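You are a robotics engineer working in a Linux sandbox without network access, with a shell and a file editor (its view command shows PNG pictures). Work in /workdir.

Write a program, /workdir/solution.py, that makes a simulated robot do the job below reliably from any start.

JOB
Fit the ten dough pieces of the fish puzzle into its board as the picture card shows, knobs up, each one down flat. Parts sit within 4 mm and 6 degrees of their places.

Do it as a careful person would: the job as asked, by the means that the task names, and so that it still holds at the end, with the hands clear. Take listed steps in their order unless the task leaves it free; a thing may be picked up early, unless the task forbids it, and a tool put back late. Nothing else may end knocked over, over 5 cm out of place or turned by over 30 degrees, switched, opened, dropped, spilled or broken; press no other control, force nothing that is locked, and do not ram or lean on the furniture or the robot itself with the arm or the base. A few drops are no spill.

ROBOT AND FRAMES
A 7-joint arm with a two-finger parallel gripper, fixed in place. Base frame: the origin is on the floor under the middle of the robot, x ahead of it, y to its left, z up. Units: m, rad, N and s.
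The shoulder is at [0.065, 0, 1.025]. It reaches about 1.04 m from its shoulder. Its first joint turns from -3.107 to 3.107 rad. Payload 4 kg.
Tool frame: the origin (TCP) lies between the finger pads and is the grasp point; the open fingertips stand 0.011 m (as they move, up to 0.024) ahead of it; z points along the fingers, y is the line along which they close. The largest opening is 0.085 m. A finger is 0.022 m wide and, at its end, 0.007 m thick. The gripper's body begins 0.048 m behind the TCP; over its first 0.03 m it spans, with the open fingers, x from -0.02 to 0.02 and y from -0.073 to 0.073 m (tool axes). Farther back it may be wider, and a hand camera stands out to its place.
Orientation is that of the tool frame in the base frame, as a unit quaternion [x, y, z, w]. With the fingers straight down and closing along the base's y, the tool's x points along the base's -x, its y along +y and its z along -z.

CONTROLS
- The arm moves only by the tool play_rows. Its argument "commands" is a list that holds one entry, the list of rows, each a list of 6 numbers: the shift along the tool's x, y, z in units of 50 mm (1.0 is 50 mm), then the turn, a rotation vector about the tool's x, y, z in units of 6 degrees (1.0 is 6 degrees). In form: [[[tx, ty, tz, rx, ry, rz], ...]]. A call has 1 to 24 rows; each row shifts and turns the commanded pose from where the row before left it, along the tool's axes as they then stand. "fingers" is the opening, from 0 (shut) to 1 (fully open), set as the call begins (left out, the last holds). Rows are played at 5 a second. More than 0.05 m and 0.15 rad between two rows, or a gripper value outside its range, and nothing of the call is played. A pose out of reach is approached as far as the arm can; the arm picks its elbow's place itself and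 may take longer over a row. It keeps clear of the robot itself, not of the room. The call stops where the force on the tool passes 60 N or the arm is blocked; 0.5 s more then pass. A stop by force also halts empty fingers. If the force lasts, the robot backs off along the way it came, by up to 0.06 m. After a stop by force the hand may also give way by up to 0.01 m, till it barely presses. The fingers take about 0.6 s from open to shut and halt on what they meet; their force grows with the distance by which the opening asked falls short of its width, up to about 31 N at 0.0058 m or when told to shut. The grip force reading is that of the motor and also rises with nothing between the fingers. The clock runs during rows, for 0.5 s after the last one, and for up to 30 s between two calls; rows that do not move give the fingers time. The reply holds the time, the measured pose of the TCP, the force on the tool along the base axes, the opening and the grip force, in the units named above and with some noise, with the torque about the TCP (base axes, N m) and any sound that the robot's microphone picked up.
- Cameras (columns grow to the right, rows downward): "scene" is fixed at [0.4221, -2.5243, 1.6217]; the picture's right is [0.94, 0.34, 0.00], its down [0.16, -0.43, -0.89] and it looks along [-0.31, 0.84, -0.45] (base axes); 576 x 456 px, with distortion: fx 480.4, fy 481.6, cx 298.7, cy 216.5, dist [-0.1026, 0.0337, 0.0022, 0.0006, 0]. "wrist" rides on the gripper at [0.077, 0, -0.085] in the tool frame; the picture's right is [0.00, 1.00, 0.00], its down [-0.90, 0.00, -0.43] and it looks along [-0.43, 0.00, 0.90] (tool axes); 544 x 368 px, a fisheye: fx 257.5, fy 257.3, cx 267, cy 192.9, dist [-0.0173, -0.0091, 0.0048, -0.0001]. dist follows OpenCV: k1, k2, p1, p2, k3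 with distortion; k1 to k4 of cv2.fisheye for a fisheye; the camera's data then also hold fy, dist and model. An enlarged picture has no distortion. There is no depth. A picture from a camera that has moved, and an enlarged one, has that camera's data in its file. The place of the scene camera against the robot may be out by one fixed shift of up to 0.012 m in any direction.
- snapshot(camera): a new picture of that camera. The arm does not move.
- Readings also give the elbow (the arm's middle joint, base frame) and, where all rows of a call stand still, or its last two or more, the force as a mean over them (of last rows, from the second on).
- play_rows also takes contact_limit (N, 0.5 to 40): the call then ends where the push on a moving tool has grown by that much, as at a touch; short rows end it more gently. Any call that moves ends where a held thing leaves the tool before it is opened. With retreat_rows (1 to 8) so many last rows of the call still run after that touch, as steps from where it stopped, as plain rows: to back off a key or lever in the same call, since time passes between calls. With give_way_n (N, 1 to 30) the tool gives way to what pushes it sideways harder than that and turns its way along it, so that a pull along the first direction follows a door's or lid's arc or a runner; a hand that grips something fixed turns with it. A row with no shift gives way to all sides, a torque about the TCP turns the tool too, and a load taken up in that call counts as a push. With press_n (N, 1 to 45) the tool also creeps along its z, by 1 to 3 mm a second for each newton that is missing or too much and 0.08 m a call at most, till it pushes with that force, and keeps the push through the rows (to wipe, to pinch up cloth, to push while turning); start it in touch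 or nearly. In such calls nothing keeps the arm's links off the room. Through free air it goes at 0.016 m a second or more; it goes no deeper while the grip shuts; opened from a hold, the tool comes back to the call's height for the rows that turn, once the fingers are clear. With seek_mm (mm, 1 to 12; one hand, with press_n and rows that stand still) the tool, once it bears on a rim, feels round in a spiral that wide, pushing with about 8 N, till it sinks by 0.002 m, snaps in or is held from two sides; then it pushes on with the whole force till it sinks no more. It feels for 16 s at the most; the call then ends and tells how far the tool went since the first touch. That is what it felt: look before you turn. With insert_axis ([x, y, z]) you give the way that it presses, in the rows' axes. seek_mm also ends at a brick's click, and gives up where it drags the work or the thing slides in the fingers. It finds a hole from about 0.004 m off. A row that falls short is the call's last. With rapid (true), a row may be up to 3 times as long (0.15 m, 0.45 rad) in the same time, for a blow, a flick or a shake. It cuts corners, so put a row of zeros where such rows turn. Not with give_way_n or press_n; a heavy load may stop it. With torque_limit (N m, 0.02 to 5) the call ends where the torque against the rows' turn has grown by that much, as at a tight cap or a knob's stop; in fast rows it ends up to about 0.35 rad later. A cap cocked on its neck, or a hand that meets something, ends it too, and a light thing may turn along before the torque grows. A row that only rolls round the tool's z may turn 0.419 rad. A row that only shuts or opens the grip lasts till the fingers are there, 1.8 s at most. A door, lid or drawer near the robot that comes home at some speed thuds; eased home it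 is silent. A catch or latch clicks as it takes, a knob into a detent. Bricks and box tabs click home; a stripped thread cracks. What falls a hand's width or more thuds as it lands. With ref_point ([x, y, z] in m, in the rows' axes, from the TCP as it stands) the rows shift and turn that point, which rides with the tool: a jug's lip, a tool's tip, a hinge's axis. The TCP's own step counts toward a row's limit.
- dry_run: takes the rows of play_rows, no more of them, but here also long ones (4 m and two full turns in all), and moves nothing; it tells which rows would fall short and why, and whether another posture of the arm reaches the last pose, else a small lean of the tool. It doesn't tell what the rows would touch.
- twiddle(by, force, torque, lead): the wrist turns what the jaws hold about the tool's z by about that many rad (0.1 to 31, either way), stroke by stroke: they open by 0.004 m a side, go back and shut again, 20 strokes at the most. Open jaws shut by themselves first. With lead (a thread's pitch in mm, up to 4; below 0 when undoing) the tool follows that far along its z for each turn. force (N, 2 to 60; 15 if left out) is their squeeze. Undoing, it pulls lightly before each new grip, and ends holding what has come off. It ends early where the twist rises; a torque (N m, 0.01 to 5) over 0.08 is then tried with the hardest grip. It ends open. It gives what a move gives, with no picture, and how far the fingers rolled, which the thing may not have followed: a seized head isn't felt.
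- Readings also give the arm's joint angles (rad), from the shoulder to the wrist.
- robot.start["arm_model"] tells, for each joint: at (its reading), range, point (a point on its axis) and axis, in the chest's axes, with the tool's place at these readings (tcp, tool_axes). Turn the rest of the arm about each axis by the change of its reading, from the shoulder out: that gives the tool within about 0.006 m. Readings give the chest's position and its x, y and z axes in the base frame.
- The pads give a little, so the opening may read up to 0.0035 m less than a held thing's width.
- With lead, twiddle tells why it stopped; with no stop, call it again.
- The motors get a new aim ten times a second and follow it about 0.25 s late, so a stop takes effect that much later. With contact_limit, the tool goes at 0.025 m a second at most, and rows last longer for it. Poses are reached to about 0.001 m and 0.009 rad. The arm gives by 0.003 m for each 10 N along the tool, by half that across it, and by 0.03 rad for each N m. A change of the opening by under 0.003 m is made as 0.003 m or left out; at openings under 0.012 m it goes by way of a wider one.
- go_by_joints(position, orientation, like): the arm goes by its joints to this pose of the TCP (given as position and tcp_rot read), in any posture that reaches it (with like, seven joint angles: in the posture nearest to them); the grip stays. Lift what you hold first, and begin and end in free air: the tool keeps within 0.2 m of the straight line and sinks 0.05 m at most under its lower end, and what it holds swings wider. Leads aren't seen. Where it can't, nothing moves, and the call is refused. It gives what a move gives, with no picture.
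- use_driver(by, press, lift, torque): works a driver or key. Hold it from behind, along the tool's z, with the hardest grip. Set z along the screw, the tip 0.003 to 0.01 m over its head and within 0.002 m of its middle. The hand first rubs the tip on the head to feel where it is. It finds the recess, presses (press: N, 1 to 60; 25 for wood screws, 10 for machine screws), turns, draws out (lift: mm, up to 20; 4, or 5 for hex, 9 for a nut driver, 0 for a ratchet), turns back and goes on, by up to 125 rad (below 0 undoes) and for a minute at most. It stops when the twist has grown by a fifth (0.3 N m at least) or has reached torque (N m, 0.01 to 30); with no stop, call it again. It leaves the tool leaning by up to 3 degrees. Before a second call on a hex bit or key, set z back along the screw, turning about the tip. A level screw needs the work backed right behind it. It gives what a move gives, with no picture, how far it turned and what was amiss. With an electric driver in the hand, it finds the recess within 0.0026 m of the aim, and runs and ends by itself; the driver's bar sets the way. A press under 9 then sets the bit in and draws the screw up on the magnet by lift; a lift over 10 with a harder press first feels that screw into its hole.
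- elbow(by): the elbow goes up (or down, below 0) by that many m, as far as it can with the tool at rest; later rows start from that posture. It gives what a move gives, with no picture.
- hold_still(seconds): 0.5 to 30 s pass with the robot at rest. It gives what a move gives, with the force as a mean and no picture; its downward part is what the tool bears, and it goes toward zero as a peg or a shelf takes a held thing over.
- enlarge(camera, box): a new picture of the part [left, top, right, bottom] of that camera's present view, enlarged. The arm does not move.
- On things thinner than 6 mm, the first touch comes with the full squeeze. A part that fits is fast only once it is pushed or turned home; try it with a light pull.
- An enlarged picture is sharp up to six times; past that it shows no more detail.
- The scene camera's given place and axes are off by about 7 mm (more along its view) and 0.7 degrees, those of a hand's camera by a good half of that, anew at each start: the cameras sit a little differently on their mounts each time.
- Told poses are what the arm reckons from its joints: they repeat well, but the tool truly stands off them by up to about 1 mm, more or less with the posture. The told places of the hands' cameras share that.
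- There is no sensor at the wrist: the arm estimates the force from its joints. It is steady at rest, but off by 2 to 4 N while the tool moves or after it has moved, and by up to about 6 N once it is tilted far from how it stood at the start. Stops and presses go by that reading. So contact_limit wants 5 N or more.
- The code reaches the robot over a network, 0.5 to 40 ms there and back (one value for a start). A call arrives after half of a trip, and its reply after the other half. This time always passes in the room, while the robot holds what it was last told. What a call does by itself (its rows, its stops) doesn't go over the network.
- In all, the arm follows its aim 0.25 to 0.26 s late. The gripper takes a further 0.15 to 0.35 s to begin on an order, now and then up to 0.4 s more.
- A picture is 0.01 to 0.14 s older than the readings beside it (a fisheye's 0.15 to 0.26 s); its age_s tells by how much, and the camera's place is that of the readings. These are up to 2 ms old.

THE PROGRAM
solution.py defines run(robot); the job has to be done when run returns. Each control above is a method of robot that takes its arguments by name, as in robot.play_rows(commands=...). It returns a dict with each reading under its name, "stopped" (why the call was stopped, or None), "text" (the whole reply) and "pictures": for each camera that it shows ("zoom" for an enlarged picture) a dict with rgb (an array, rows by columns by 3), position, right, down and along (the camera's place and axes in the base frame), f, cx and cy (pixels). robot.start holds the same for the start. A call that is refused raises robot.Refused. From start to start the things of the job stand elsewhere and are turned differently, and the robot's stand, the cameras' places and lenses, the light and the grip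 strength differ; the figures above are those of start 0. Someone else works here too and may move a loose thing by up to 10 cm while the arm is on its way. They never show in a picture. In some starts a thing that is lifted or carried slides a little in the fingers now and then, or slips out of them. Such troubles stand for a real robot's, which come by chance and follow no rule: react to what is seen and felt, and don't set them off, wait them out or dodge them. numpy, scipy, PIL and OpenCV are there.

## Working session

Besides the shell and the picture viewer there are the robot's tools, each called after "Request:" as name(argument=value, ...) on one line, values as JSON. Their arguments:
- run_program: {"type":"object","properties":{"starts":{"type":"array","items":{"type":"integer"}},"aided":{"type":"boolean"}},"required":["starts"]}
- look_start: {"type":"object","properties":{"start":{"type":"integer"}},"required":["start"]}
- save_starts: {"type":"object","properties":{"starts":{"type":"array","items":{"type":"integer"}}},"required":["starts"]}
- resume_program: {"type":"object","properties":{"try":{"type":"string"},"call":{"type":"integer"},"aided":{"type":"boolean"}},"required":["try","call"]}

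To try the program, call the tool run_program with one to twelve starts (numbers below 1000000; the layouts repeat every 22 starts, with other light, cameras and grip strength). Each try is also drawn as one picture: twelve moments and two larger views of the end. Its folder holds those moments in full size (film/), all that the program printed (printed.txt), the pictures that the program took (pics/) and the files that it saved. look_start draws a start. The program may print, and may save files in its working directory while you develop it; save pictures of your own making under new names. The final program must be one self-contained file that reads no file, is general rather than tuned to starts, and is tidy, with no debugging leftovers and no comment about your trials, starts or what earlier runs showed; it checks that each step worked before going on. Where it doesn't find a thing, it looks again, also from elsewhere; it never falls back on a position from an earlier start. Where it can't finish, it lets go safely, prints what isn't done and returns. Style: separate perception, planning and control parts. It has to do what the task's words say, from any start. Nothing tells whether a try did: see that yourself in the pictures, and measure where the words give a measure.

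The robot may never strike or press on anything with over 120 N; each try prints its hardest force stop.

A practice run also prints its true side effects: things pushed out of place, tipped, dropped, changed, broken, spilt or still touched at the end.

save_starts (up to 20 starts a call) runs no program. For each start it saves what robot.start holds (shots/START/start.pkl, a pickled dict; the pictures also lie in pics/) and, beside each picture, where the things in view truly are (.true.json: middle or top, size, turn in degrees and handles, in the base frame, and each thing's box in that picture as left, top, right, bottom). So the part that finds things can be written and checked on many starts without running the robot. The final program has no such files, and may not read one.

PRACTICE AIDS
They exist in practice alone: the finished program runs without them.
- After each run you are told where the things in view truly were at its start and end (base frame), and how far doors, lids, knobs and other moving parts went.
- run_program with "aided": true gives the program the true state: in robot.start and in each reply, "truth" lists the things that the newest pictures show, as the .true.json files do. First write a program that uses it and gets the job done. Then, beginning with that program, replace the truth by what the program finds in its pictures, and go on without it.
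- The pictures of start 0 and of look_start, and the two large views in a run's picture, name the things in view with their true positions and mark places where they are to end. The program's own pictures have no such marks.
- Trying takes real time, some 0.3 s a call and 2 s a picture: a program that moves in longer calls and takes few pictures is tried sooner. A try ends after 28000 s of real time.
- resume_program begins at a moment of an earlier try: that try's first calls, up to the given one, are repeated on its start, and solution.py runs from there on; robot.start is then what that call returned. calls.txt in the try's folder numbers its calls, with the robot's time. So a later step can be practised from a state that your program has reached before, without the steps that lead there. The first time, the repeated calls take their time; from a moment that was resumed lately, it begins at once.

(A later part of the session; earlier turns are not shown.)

View /workdir/pics/m.png

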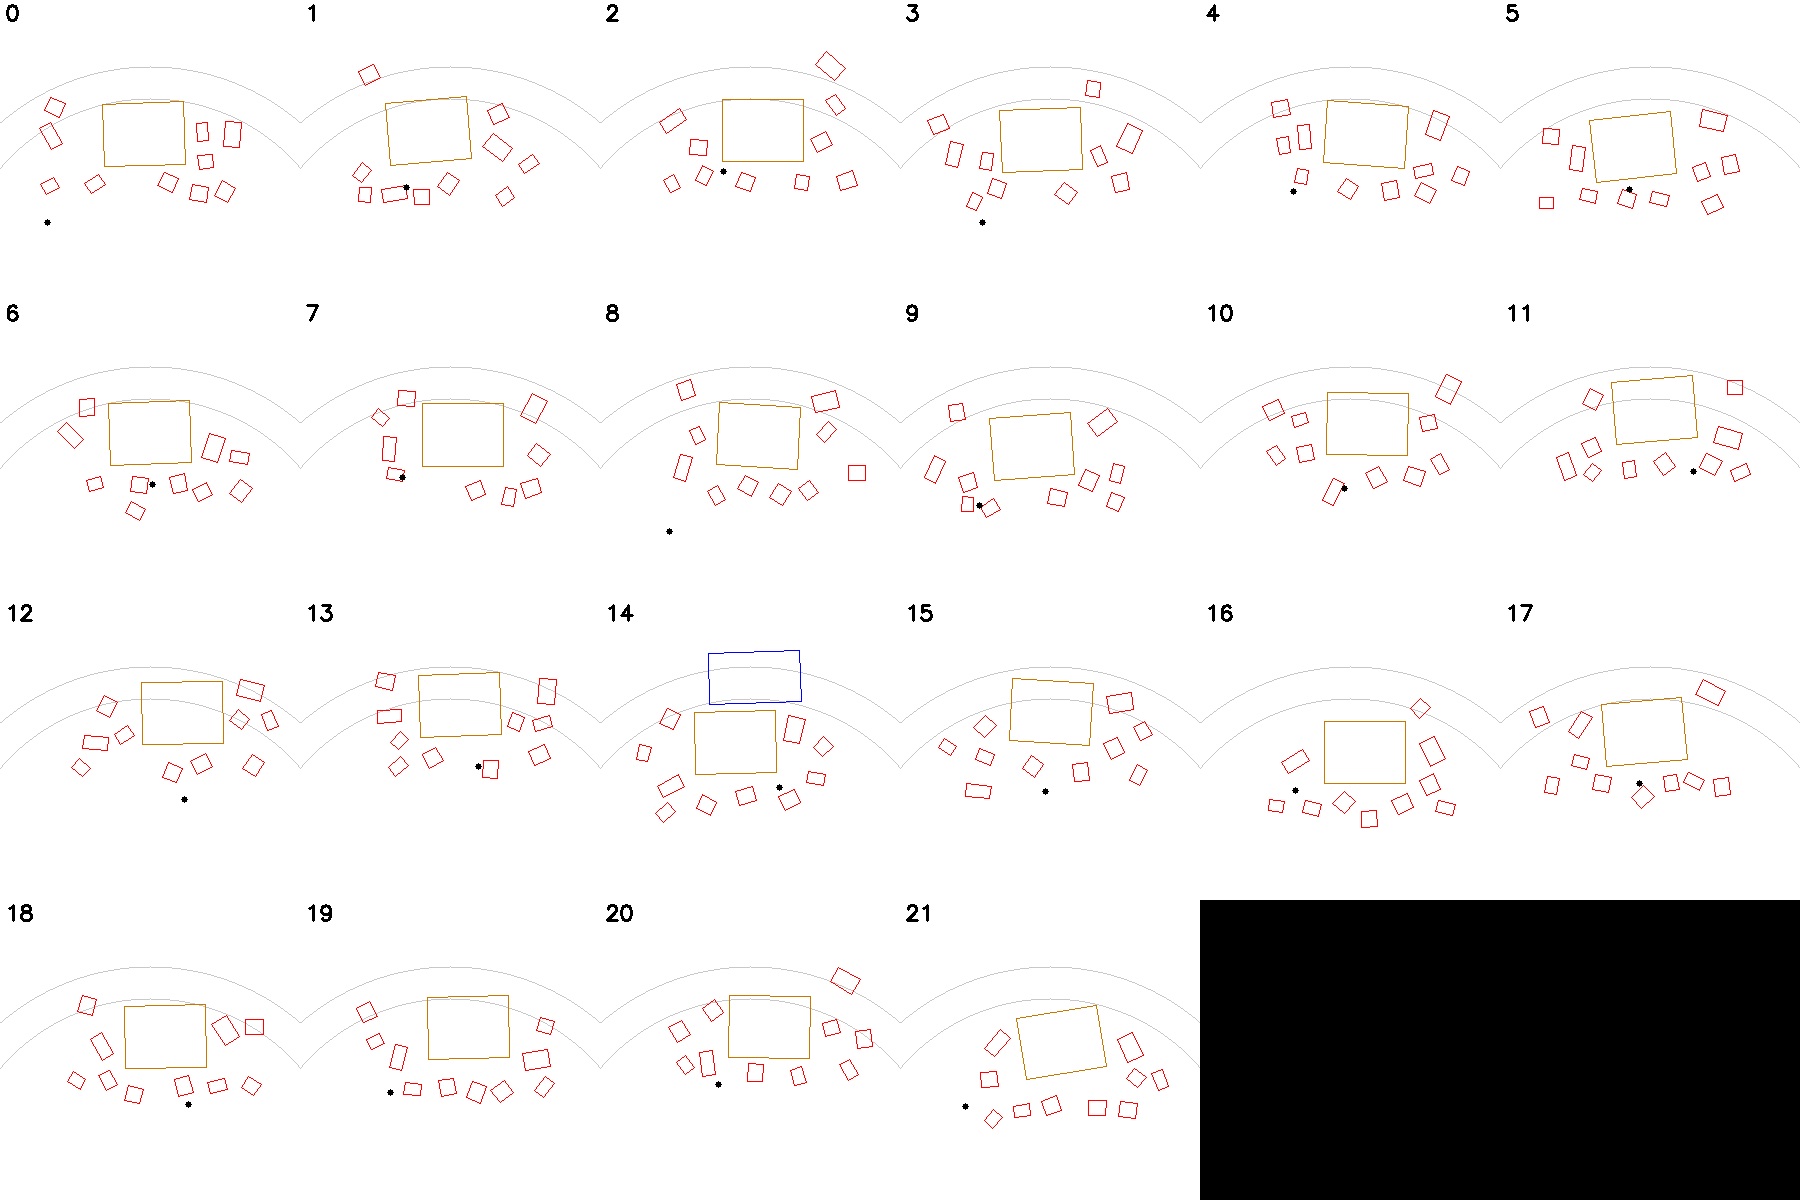

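View /workdir/pics/m2.png

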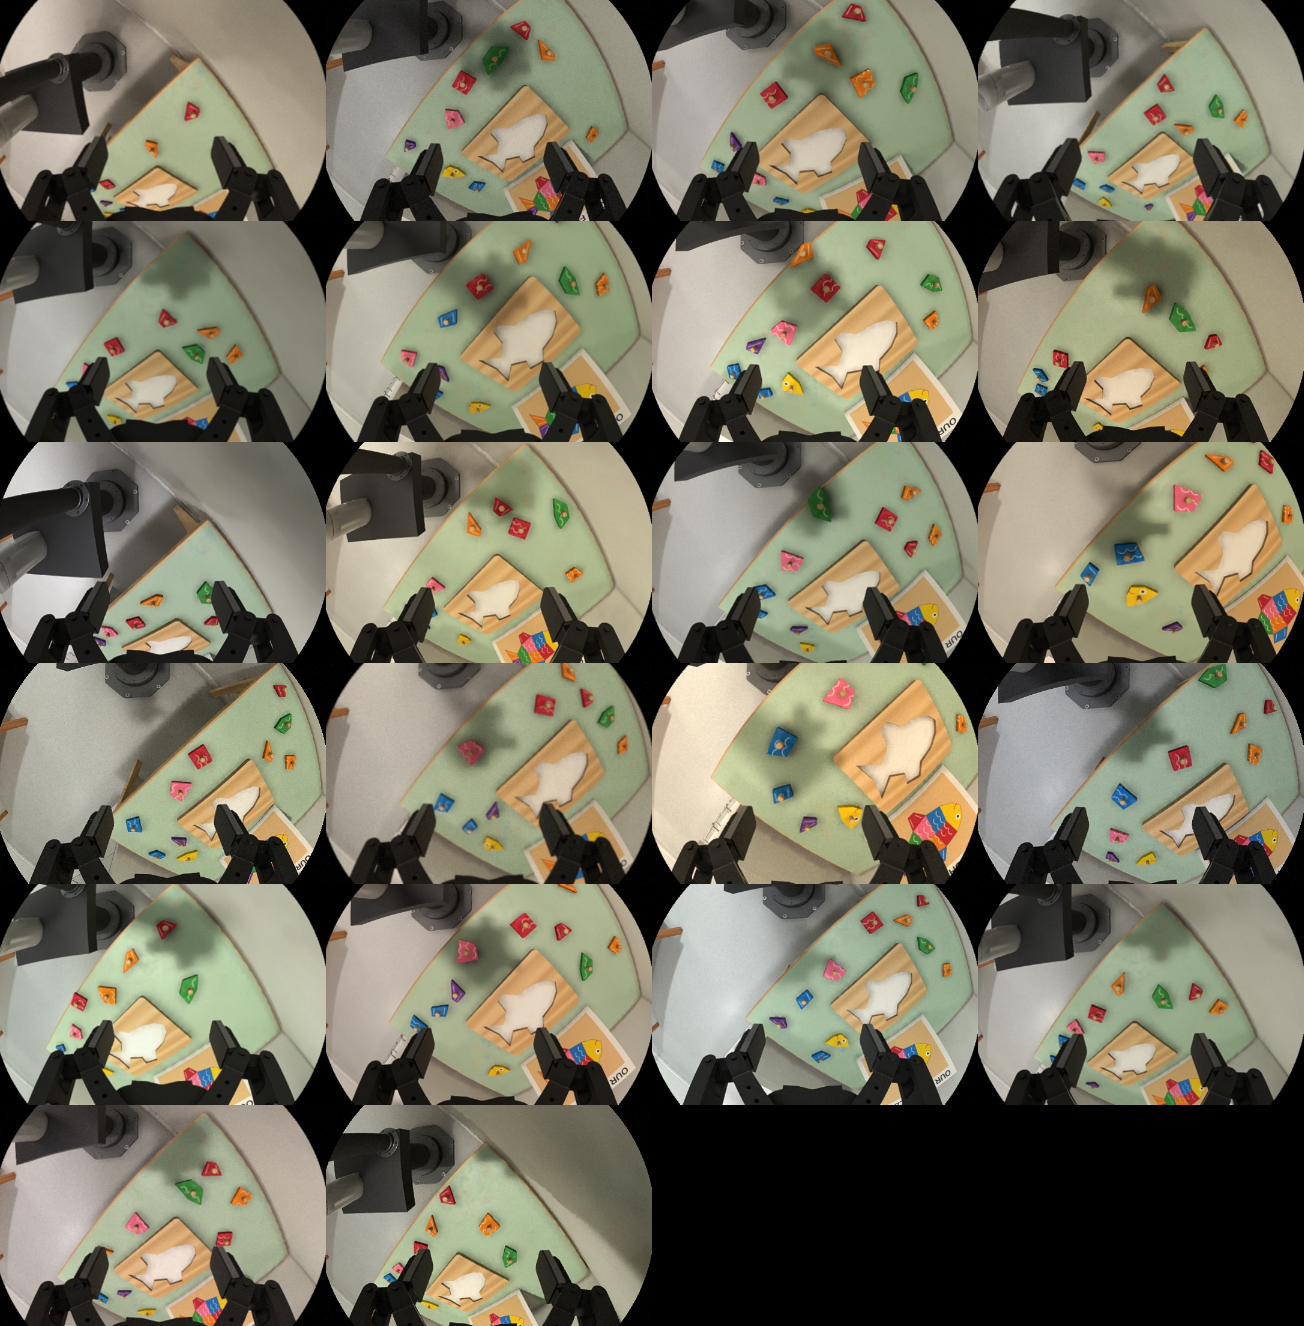

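```bash
cd /workdir; ls runs/009_start0 runs/009_start0/pics | head -40; head -30 runs/009_start0/calls.txt | cut -c1-220; cat runs/009_start0/pics/$(ls runs/009_start0/pics | grep json | sed -n 4p); cat dev/e5.py; python - <<'E'
import json
for s in (0,20,21):
    print([t['size'] for t in json.load(open(f'/workdir/shots/{s}/pics/000_scene.true.json'))['things'] if 'puzzle' in t['name']])
import pickle,numpy as np
from scipy.spatial.transform import Rotation as Rot
np.set_printoptions(precision=4,suppress=True,linewidth=170)
for s in range(0,22,3):
    st=pickle.load(open(f'/workdir/shots/{s}/start.pkl','rb')); w=st['pictures']['wrist']; R=Rot.from_quat(st['tcp_rot'])
    print(s,R.inv().apply(w['position']-st['position']),R.inv().apply(w['along']),w['f'],w['cx'],w['cy'],w['rgb'].shape,w['dist'])
E
```

```text
runs/009_start0:
calls.txt
film
film.png
log.pkl
pics
printed.txt
solution.py

runs/009_start0/pics:
000_scene.json
000_scene.png
000_wrist.json
000_wrist.png
021_zoom.json
021_zoom.png
023_zoom.json
023_zoom.png
025_zoom.json
025_zoom.png
029_zoom.json
029_zoom.png
031_zoom.json
031_zoom.png
034_zoom.json
034_zoom.png
037_zoom.json
037_zoom.png
040_zoom.json
040_zoom.png
042_zoom.json
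042_zoom.png
046_zoom.json
046_zoom.png
048_zoom.json
048_zoom.png
050_zoom.json
050_zoom.png
054_zoom.json
054_zoom.png
1 4.9 s play_rows
2 6.0 s play_rows
3 6.8 s go_by_joints
4 7.7 s play_rows
5 9.6 s play_rows
6 11.3 s play_rows
7 13.2 s play_rows
8 14.9 s play_rows
9 16.8 s play_rows
10 18.5 s play_rows
11 20.4 s play_rows
12 22.1 s play_rows
13 24.0 s play_rows
14 25.9 s play_rows
15 27.2 s play_rows
16 27.2 s enlarge
17 29.3 s play_rows
18 29.3 s enlarge
19 31.0 s play_rows
20 31.1 s enlarge
21 32.4 s play_rows
22 34.7 s play_rows
23 34.7 s enlarge
24 36.8 s play_rows
25 36.8 s enlarge
26 38.5 s play_rows
27 38.5 s enlarge
28 39.8 s play_rows
29 42.1 s play_rows
30 42.1 s enlarge
{"position": [0.4715, 0.2879, 0.8552], "right": [0.5144, -0.8576, 0.0005], "down": [-0.7755, -0.4649, 0.4273], "along": [-0.3663, -0.2201, -0.9041], "f": 819.3, "cx": 271.8, "cy": 146.8, "age_s": 0.249}def run(robot):
    np.set_printoptions(precision=2,suppress=True,linewidth=170)
    D=Dev(robot)
    rng=np.random.default_rng(0)
    c=np.array([0.5,0.35,0.85]); A=az(c)
    D.go(c+0.1*UP,A-2.3); D.go(c,A-2.3,still=3)
    def show(tag,p,R):
        m,Rm=D.pose(); print(tag,'t',D.r['t'],'err',R.inv().apply(m-p)*1e3,'rot',np.degrees((R.inv()*Rm).as_rotvec()),D.r['joint angles'],D.r['stopped'])
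    for i in range(14):
        p=c+rng.uniform(-.002,.002,3); R=down(A-2.3+rng.uniform(-.02,.02))
        try:
            D.r=robot.go_by_joints(position=p.tolist(),orientation=R.as_quat().tolist(),like=D.r['joint angles'])
        except robot.Refused as e: print('refused',e); continue
        if i==0: print(D.r['text'])
        show('gbj',p,R)
        D.play([[0]*6]*2); show('  still',p,R)
        if i%2:
            for k in range(1,5):
                D.play([[0,0,0.06,0,0,0],[0]*6]); show('  down',p-0.003*k*UP,R)
    p,R=D.pose()
    for i in range(6):
        D.play([[0,0,0.06,0,0,0]]*2,contact_limit=6); p=p-0.006*UP; show('cl',p,R)
    for i in range(3):
        D.play([[0,0,0,0,0,0]]*2,press_n=3); show('press',p,R)
[[0.3, 0.23, 0.017], [0.062, 0.093, 0.034], [0.056, 0.058, 0.034], [0.056, 0.064, 0.034], [0.056, 0.062, 0.034], [0.056, 0.064, 0.034], [0.047, 0.09, 0.034], [0.05, 0.055, 0.034], [0.044, 0.06, 0.034], [0.066, 0.042, 0.034], [0.054, 0.042, 0.034]]
[[0.3, 0.23, 0.017], [0.062, 0.093, 0.034], [0.056, 0.058, 0.034], [0.056, 0.064, 0.034], [0.056, 0.062, 0.034], [0.056, 0.064, 0.034], [0.047, 0.09, 0.034], [0.05, 0.055, 0.034], [0.044, 0.06, 0.034], [0.066, 0.042, 0.034], [0.054, 0.042, 0.034]]
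[[0.3, 0.23, 0.017], [0.062, 0.093, 0.034], [0.056, 0.058, 0.034], [0.056, 0.064, 0.034], [0.056, 0.062, 0.034], [0.056, 0.064, 0.034], [0.047, 0.09, 0.034], [0.05, 0.055, 0.034], [0.044, 0.06, 0.034], [0.066, 0.042, 0.034], [0.054, 0.042, 0.034]]
0 [ 0.0773  0.0005 -0.0847] [-0.4292  0.0002  0.9032] 257.5 267.0 192.9 (368, 544, 3) [-0.0173 -0.0091  0.0048 -0.0001]
3 [ 0.0773 -0.0005 -0.0848] [-0.4308  0.0009  0.9024] 257.5 267.0 192.9 (368, 544, 3) [-0.0173 -0.0091  0.0048 -0.0001]
6 [ 0.0769 -0.0003 -0.0848] [-0.4312 -0.0005  0.9023] 257.5 267.0 192.9 (368, 544, 3) [-0.0173 -0.0091  0.0048 -0.0001]
9 [ 0.0767  0.0006 -0.0846] [-0.4309  0.0014  0.9023] 257.5 267.0 192.9 (368, 544, 3) [-0.0173 -0.0091  0.0048 -0.0001]
12 [ 0.0772  0.     -0.085 ] [-0.4307 -0.0009  0.9025] 257.5 267.0 192.9 (368, 544, 3) [-0.0173 -0.0091  0.0048 -0.0001]
15 [ 0.0771 -0.0003 -0.0849] [-0.4285 -0.0018  0.9036] 257.5 267.0 192.9 (368, 544, 3) [-0.0173 -0.0091  0.0048 -0.0001]
18 [ 0.0758 -0.0001 -0.0832] [-0.4288 -0.0015  0.9034] 257.5 267.0 192.9 (368, 544, 3) [-0.0173 -0.0091  0.0048 -0.0001]
21 [ 0.0765  0.0004 -0.0849] [-0.4292 -0.0012  0.9033] 257.5 267.0 192.9 (368, 544, 3) [-0.0173 -0.0091  0.0048 -0.0001]
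```

```bash
cd /workdir; python - <<'E'
import pickle,numpy as np
from scipy.spatial.transform import Rotation as Rot
np.set_printoptions(precision=4,suppress=True,linewidth=170)
for f in ('006_start2','004_start0','009_start0'):
  for l in pickle.load(open(f'runs/{f}/log.pkl','rb'))[::3]:
    w=l['pic']; R=Rot.from_quat(l['tcp_rot'])
    print(f,l['tag'],R.inv().apply(w['position']-l['position']),R.inv().apply(w['along']),R.inv().apply(w['right']))
for s in range(0,22):
    st=pickle.load(open(f'/workdir/shots/{s}/start.pkl','rb')); w=st['pictures']['wrist']; R=Rot.from_quat(st['tcp_rot'])
    print(s,R.inv().apply(w['position']-st['position']),R.inv().apply(w['along']),w['f'],w['cx'],w['cy'],w['rgb'].shape,w['dist'])
E
cat runs/007_start0/printed.txt | cut -c1-200 | head -70
```

```text
006_start2 ov [ 0.0772 -0.     -0.0846] [-0.4329 -0.0001  0.9014] [0.0005 1.     0.0003]
006_start2 ov [ 0.0766  0.0004 -0.0844] [-0.4297 -0.0026  0.903 ] [-0.0003  1.      0.0028]
004_start0 card [ 0.077   0.0003 -0.0849] [-0.4311  0.0002  0.9023] [ 0.0005  1.     -0.0001]
004_start0 board-45 [ 0.0772  0.0001 -0.0846] [-0.4294 -0.0006  0.9032] [0.0008 1.     0.001 ]
004_start0 board-90 [ 0.0771 -0.0001 -0.0848] [-0.4306 -0.0016  0.9025] [-0.      1.      0.0017]
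004_start0 board-90 [ 0.0772 -0.0002 -0.0846] [-0.4297 -0.0009  0.903 ] [0.0001 1.     0.0011]
004_start0 board-180 [ 0.0769 -0.0007 -0.0848] [-0.4314  0.0014  0.9022] [ 0.0011  1.     -0.001 ]
004_start0 board-270 [ 0.0762  0.     -0.0847] [-0.4305  0.0004  0.9026] [-0.      1.0001 -0.0004]
004_start0 board-270 [ 0.0764 -0.0001 -0.0847] [-0.4308 -0.0003  0.9025] [0.0011 1.     0.0009]
004_start0 board-315 [ 0.0767  0.0004 -0.085 ] [-0.4285  0.0006  0.9035] [ 0.0007  1.     -0.0005]
004_start0 piece0 [ 0.0766 -0.0006 -0.0845] [-0.4322  0.0011  0.9018] [ 0.0005  1.     -0.001 ]
004_start0 piece1 [ 0.0766 -0.0002 -0.0849] [-0.4306  0.002   0.9025] [ 0.0014  1.     -0.0015]
004_start0 piece2 [ 0.0765 -0.0002 -0.0848] [-0.4301 -0.0009  0.9028] [-0.0012  1.      0.0005]
004_start0 piece3 [ 0.0766  0.0002 -0.0845] [-0.4318  0.0006  0.902 ] [ 0.      1.     -0.0006]
004_start0 piece4 [ 0.0765 -0.0005 -0.0847] [-0.4306  0.0004  0.9026] [ 0.0009  1.     -0.    ]
004_start0 piece5 [ 0.0767 -0.0006 -0.0849] [-0.4305  0.0005  0.9026] [-0.0001  1.     -0.0005]
004_start0 piece6 [ 0.0766 -0.0002 -0.0845] [-0.4323 -0.0009  0.9017] [-0.0001  1.      0.0007]
004_start0 piece7 [ 0.0768 -0.0002 -0.0845] [-0.4306 -0.0017  0.9026] [-0.0004  1.      0.0018]
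004_start0 piece8 [ 0.0764 -0.0006 -0.0848] [-0.4312  0.0019  0.9022] [ 0.0021  1.     -0.0011]
004_start0 piece9 [ 0.077  -0.0002 -0.0847] [-0.4321 -0.0005  0.9019] [0.0007 1.     0.0009]
009_start0 open [ 0.0768 -0.0006 -0.0849] [-0.4315  0.0012  0.9021] [-0.0001  1.     -0.0015]
009_start0 open0.16 [ 0.0766 -0.0006 -0.0847] [-0.4319  0.0008  0.902 ] [-0.0006  1.     -0.0012]
009_start0 open0.152 [ 0.0769 -0.0003 -0.0845] [-0.4323  0.001   0.9017] [-0.0008  1.     -0.0015]
009_start0 open0.146 [ 0.0767 -0.0002 -0.0846] [-0.4321  0.001   0.9018] [-0.0003  1.     -0.0012]
009_start0 open0.14 [ 0.0768 -0.0005 -0.0847] [-0.432   0.0006  0.9019] [-0.0006  1.     -0.0009]
009_start0 open0.132 [ 0.0764 -0.0004 -0.0848] [-0.4306 -0.0004  0.9026] [-0.0008  1.      0.    ]
009_start0 open0.124 [ 0.0767 -0.0002 -0.0847] [-0.4307 -0.001   0.9025] [-0.0011  1.      0.0005]
009_start0 open0.11 [ 0.0765 -0.     -0.0847] [-0.4308 -0.0006  0.9025] [-0.0017  1.     -0.0002]
009_start0 open0.09 [ 0.0768 -0.0002 -0.085 ] [-0.4305 -0.0024  0.9026] [-0.0021  1.      0.0017]
009_start0 open0.0 [ 0.0765 -0.0005 -0.0848] [-0.4308  0.      0.9025] [-0.0003  1.0001 -0.0002]
0 [ 0.0773  0.0005 -0.0847] [-0.4292  0.0002  0.9032] 257.5 267.0 192.9 (368, 544, 3) [-0.0173 -0.0091  0.0048 -0.0001]
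1 [ 0.0765 -0.0006 -0.0848] [-0.4302  0.0015  0.9028] 257.5 267.0 192.9 (368, 544, 3) [-0.0173 -0.0091  0.0048 -0.0001]
2 [ 0.0766  0.0001 -0.0845] [-0.4288 -0.0004  0.9034] 257.5 267.0 192.9 (368, 544, 3) [-0.0173 -0.0091  0.0048 -0.0001]
3 [ 0.0773 -0.0005 -0.0848] [-0.4308  0.0009  0.9024] 257.5 267.0 192.9 (368, 544, 3) [-0.0173 -0.0091  0.0048 -0.0001]
4 [ 0.0771  0.0001 -0.0848] [-0.431   0.0007  0.9024] 257.5 267.0 192.9 (368, 544, 3) [-0.0173 -0.0091  0.0048 -0.0001]
5 [ 0.0763  0.0003 -0.0848] [-0.431  -0.0006  0.9024] 257.5 267.0 192.9 (368, 544, 3) [-0.0173 -0.0091  0.0048 -0.0001]
6 [ 0.0769 -0.0003 -0.0848] [-0.4312 -0.0005  0.9023] 257.5 267.0 192.9 (368, 544, 3) [-0.0173 -0.0091  0.0048 -0.0001]
7 [ 0.0771 -0.0001 -0.0847] [-0.4302  0.0001  0.9027] 257.5 267.0 192.9 (368, 544, 3) [-0.0173 -0.0091  0.0048 -0.0001]
8 [ 0.0766  0.0001 -0.0848] [-0.43    0.0019  0.9028] 257.5 267.0 192.9 (368, 544, 3) [-0.0173 -0.0091  0.0048 -0.0001]
9 [ 0.0767  0.0006 -0.0846] [-0.4309  0.0014  0.9023] 257.5 267.0 192.9 (368, 544, 3) [-0.0173 -0.0091  0.0048 -0.0001]
10 [ 0.0766 -0.0003 -0.0845] [-0.43   -0.0004  0.9028] 257.5 267.0 192.9 (368, 544, 3) [-0.0173 -0.0091  0.0048 -0.0001]
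11 [ 0.0766  0.0004 -0.0848] [-0.4285 -0.0011  0.9035] 257.5 267.0 192.9 (368, 544, 3) [-0.0173 -0.0091  0.0048 -0.0001]
12 [ 0.0772  0.     -0.085 ] [-0.4307 -0.0009  0.9025] 257.5 267.0 192.9 (368, 544, 3) [-0.0173 -0.0091  0.0048 -0.0001]
13 [ 0.0769  0.0004 -0.0847] [-0.43    0.0005  0.9028] 257.5 267.0 192.9 (368, 544, 3) [-0.0173 -0.0091  0.0048 -0.0001]
14 [ 0.0765 -0.0002 -0.0849] [-0.4313 -0.0007  0.9022] 257.5 267.0 192.9 (368, 544, 3) [-0.0173 -0.0091  0.0048 -0.0001]
15 [ 0.0771 -0.0003 -0.0849] [-0.4285 -0.0018  0.9036] 257.5 267.0 192.9 (368, 544, 3) [-0.0173 -0.0091  0.0048 -0.0001]
16 [ 0.0768 -0.0004 -0.0833] [-0.43   -0.0003  0.9028] 257.5 267.0 192.9 (368, 544, 3) [-0.0173 -0.0091  0.0048 -0.0001]
17 [ 0.0764  0.0003 -0.0847] [-0.4319 -0.0008  0.9019] 257.5 267.0 192.9 (368, 544, 3) [-0.0173 -0.0091  0.0048 -0.0001]
18 [ 0.0758 -0.0001 -0.0832] [-0.4288 -0.0015  0.9034] 257.5 267.0 192.9 (368, 544, 3) [-0.0173 -0.0091  0.0048 -0.0001]
19 [ 0.077   0.0002 -0.0848] [-0.4296  0.0004  0.9031] 257.5 267.0 192.9 (368, 544, 3) [-0.0173 -0.0091  0.0048 -0.0001]
20 [ 0.0766  0.0001 -0.0846] [-0.4294  0.0023  0.9031] 257.5 267.0 192.9 (368, 544, 3) [-0.0173 -0.0091  0.0048 -0.0001]
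21 [ 0.0765  0.0004 -0.0849] [-0.4292 -0.0012  0.9033] 257.5 267.0 192.9 (368, 544, 3) [-0.0173 -0.0091  0.0048 -0.0001]
go [0.5  0.35 0.95] -93 err [ 0.3 -1.  -0.8] [ 0.  0. -0.] q [0.867, 0.686, 0.384, 1.216, -0.253, 1.286, 1.03] None
go [0.5  0.35 0.85] -93 err [-0.4  0.   0.1] [-0.   -0.    0.01] q [0.871, 0.791, 0.368, 1.36, -0.3, 1.045, 1.061] None
t: 6.1
position: [0.5004, 0.3488, 0.8475]
tcp_rot: [0.732, 0.681, -0.001, 0.001]
force: [-2.0, 1.1, 0.0]
torque: [-0.12, -0.26, -0.02]
grip_width: 0.0851
grip_force: 0.1
joint angles: [0.869, 0.796, 0.37, 1.361, -0.304, 1.04, 1.052]
elbow: [0.259, 0.2268, 1.3178]
chest position: [-0.0001, -0.0001, 1.0247]
chest axes: [[1.0, 0.0, 0.0], [0.0, 1.0, 0.0], [0.0, 0.0, 1.0]]
gbj t 6.1 err [-0.29 -0.13  0.66] rot [-0.01 -0.16  0.07] [0.869, 0.796, 0.37, 1.361, -0.304, 1.04, 1.052] None
  still t 7.0 err [-0.1  -0.24  0.26] rot [0.   0.   0.07] [0.869, 0.794, 0.37, 1.363, -0.304, 1.04, 1.052] None
gbj t 7.8 err [ 0.85  0.01 -0.27] rot [ 0.    0.   -0.17] [0.867, 0.796, 0.363, 1.347, -0.295, 1.051, 1.073] None
  still t 8.7 err [ 0.04 -0.25 -0.17] rot [ 0.    0.   -0.17] [0.867, 0.794, 0.363, 1.349, -0.295, 1.051, 1.073] None
  down t 9.6 err [-0.06 -0.15 -0.27] rot [ 0.08 -0.08 -0.17] [0.866, 0.798, 0.361, 1.353, -0.295, 1.044, 1.075] None
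  down t 10.5 err [ 0.05 -0.06  0.13] rot [ 0.    0.   -0.17] [0.866, 0.803, 0.36, 1.356, -0.297, 1.037, 1.075] None
  down t 11.4 err [ 0.15 -0.06 -0.17] rot [ 0.08 -0.08 -0.17] [0.864, 0.806, 0.358, 1.356, -0.298, 1.031, 1.075] None
  down t 12.3 err [ 0.25 -0.06 -0.07] rot [ 0.08 -0.08 -0.17] [0.864, 0.812, 0.356, 1.36, -0.298, 1.025, 1.077] None
gbj t 13.1 err [ 0.25 -0.09 -0.74] rot [-0.16  0.01  0.03] [0.871, 0.792, 0.367, 1.353, -0.297, 1.051, 1.042] None
  still t 13.9 err [ 0.16  0.01 -0.24] rot [0.   0.   0.03] [0.869, 0.792, 0.365, 1.351, -0.297, 1.051, 1.042] None
gbj t 14.7 err [-0.14 -0.12 -0.18] rot [ 0.    0.   -0.14] [0.862, 0.791, 0.361, 1.358, -0.293, 1.047, 1.056] None
  still t 15.6 err [-0.14 -0.02 -0.38] rot [ 0.    0.   -0.14] [0.862, 0.791, 0.361, 1.358, -0.293, 1.047, 1.056] None
  down t 16.5 err [ 0.06 -0.13 -0.18] rot [ 0.    0.   -0.14] [0.86, 0.794, 0.36, 1.36, -0.295, 1.04, 1.058] None
  down t 17.4 err [-0.04 -0.03 -0.08] rot [ 0.    0.   -0.14] [0.86, 0.798, 0.358, 1.363, -0.295, 1.033, 1.058] None
  down t 18.3 err [ 0.07  0.07 -0.08] rot [-0.01 -0.16 -0.14] [0.859, 0.801, 0.356, 1.367, -0.297, 1.026, 1.059] None
  down t 19.2 err [ 0.18  0.16 -0.28] rot [-0.01 -0.16 -0.14] [0.859, 0.805, 0.354, 1.37, -0.297, 1.019, 1.059] None
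gbj t 20.0 err [ 0.45  0.22 -0.1 ] rot [ 0.    0.   -0.06] [0.86, 0.796, 0.354, 1.351, -0.29, 1.045, 1.058] None
  still t 20.9 err [0.35 0.33 0.4 ] rot [-0.   -0.16 -0.06] [0.86, 0.796, 0.354, 1.351, -0.29, 1.045, 1.058] None
gbj t 21.6 err [-0.03 -0.61 -0.02] rot [-0.   -0.16 -0.03] [0.862, 0.784, 0.353, 1.368, -0.284, 1.04, 1.063] None
  still t 22.5 err [ 0.09 -0.32 -0.32] rot [-0.   -0.16 -0.03] [0.862, 0.784, 0.353, 1.367, -0.284, 1.042, 1.063] None
  down t 23.4 err [ 0.5  -0.14  0.08] rot [-0.   -0.16 -0.03] [0.862, 0.789, 0.351, 1.368, -0.286, 1.035, 1.065] None
  down t 24.3 err [0.41 0.17 0.48] rot [-0.   -0.16 -0.03] [0.86, 0.794, 0.347, 1.372, -0.288, 1.028, 1.065] None
  down t 25.2 err [ 0.08 -0.42  0.18] rot [-0.   -0.16 -0.03] [0.86, 0.796, 0.347, 1.377, -0.288, 1.019, 1.066] None
  down t 26.1 err [ 0.29 -0.23  0.28] rot [-0.   -0.16 -0.03] [0.859, 0.801, 0.344, 1.379, -0.29, 1.014, 1.066] None
gbj t 26.9 err [-0.03  0.14 -0.51] rot [-0.   -0.16 -0.08] [0.855, 0.787, 0.342, 1.354, -0.278, 1.047, 1.073] None
  still t 27.8 err [ 0.06 -0.26  0.39] rot [-0.   -0.16 -0.08] [0.855, 0.787, 0.342, 1.354, -0.278, 1.047, 1.073] None
gbj t 28.6 err [0.41 0.14 0.05] rot [-0.   -0.16  0.03] [0.859, 0.792, 0.347, 1.351, -0.283, 1.049, 1.051] None
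  still t 29.5 err [ 0.31  0.24 -0.15] rot [-0.   -0.16 -0.14] [0.859, 0.792, 0.347, 1.351, -0.283, 1.049, 1.051] None
  down t 30.4 err [ 0.31  0.24 -0.05] rot [-0.   -0.16 -0.14] [0.857, 0.796, 0.346, 1.353, -0.283, 1.042, 1.052] None
  down t 31.3 err [ 0.22  0.45 -0.25] rot [-0.   -0.16 -0.14] [0.857, 0.799, 0.344, 1.356, -0.284, 1.035, 1.052] None
  down t 32.2 err [ 0.4  -0.06 -0.05] rot [-0.   -0.16 -0.14] [0.855, 0.803, 0.342, 1.36, -0.284, 1.028, 1.052] None
  down t 33.1 err [0.1  0.05 0.15] rot [-0.   -0.16  0.03] [0.855, 0.806, 0.34, 1.363, -0.286, 1.021, 1.054] None
gbj t 33.9 err [0.33 0.34 0.1 ] rot [-0.   -0.16 -0.32] [0.859, 0.789, 0.342, 1.358, -0.279, 1.042, 1.047] None
  still t 34.8 err [0.33 0.34 0.3 ] rot [-0.   -0.16 -0.32] [0.859, 0.791, 0.342, 1.358, -0.279, 1.042, 1.047] None
gbj t 35.5 err [-0.07 -0.24 -0.06] rot [-0.   -0.16 -0.21] [0.857, 0.789, 0.342, 1.351, -0.278, 1.049, 1.045] None
  still t 36.4 err [-0.08 -0.34  0.24] rot [-0.   -0.16 -0.21] [0.857, 0.789, 0.342, 1.351, -0.278, 1.049, 1.045] None
  down t 37.3 err [ 0.24 -0.06  0.34] rot [-0.   -0.16 -0.21] [0.857, 0.794, 0.34, 1.353, -0.278, 1.042, 1.045] None
  down t 38.2 err [0.38 0.64 0.34] rot [-0.   -0.16 -0.21] [0.855, 0.798, 0.339, 1.354, -0.279, 1.037, 1.047] None
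  down t 39.1 err [ 0.03 -0.15  0.14] rot [-0.   -0.16 -0.21] [0.855, 0.801, 0.337, 1.36, -0.279, 1.028, 1.047] None
  down t 40.0 err [0.35 0.14 0.74] rot [-0.   -0.16 -0.21] [0.853, 0.806, 0.335, 1.361, -0.281, 1.023, 1.049] None
gbj t 40.8 err [0.03 0.31 0.18] rot [-0.   -0.16 -0.09] [0.85, 0.789, 0.337, 1.356, -0.274, 1.042, 1.047] None
  still t 41.7 err [0.32 0.1  0.08] rot [-0.   -0.16 -0.25] [0.852, 0.789, 0.337, 1.356, -0.274, 1.042, 1.047] None
gbj t 42.4 err [ 0.35  0.32 -0.19] rot [ 0.08 -0.08 -0.09] [0.853, 0.792, 0.333, 1.354, -0.272, 1.042, 1.051] None
  still t 43.3 err [ 0.15  0.33 -0.19] rot [ 0.08 -0.08 -0.09] [0.853, 0.792, 0.333, 1.354, -0.272, 1.042, 1.051] None
  down t 44.2 err [0.15 0.23 0.01] rot [ 0.08 -0.08 -0.09] [0.852, 0.796, 0.332, 1.358, -0.272, 1.035, 1.051] None
  down t 45.1 err [0.05 0.13 0.11] rot [ 0.08 -0.08 -0.09] [0.852, 0.799, 0.33, 1.36, -0.274, 1.028, 1.052] None
  down t 46.0 err [-0.06  0.04  0.11] rot [ 0.08 -0.08 -0.09] [0.85, 0.803, 0.328, 1.363, -0.274, 1.021, 1.052] None
  down t 46.9 err [-0.06  0.04  0.01] rot [ 0.08 -0.08 -0.09] [0.864, 0.81, 0.351, 1.367, -0.297, 1.018, 1.068] None
gbj t 47.7 err [-0.33  0.08  0.25] rot [0.   0.   0.09] [0.867, 0.787, 0.358, 1.361, -0.291, 1.042, 1.049] None
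  still t 48.6 err [-0.42  0.19  0.45] rot [0.   0.   0.09] [0.867, 0.789, 0.358, 1.361, -0.29, 1.044, 1.049] None
gbj t 49.3 err [0.57 0.06 0.14] rot [ 0.    0.   -0.28] [0.859, 0.792, 0.356, 1.358, -0.291, 1.042, 1.054] None
  still t 50.2 err [0.18 0.28 0.14] rot [ 0.    0.   -0.11] [0.859, 0.792, 0.356, 1.358, -0.29, 1.042, 1.054] None
  down t 51.1 err [0.38 0.27 0.14] rot [ 0.    0.   -0.11] [0.857, 0.796, 0.354, 1.36, -0.291, 1.035, 1.056] None
  down t 52.0 err [ 0.07 -0.01  0.14] rot [ 0.    0.   -0.11] [0.857, 0.799, 0.353, 1.365, -0.291, 1.028, 1.056] None
  down t 52.9 err [ 0.16 -0.02  0.34] rot [ 0.    0.   -0.11] [0.855, 0.805, 0.351, 1.367, -0.293, 1.021, 1.058] None
  down t 53.8 err [ 0.13 -0.52  0.14] rot [ 0.    0.   -0.11] [0.857, 0.806, 0.349, 1.372, -0.293, 1.014, 1.058] None
cl t 54.7 err [0.13 0.39 0.2 ] rot [0. 0. 0.] [0.853, 0.815, 0.346, 1.375, -0.297, 1.0, 1.059] None
```

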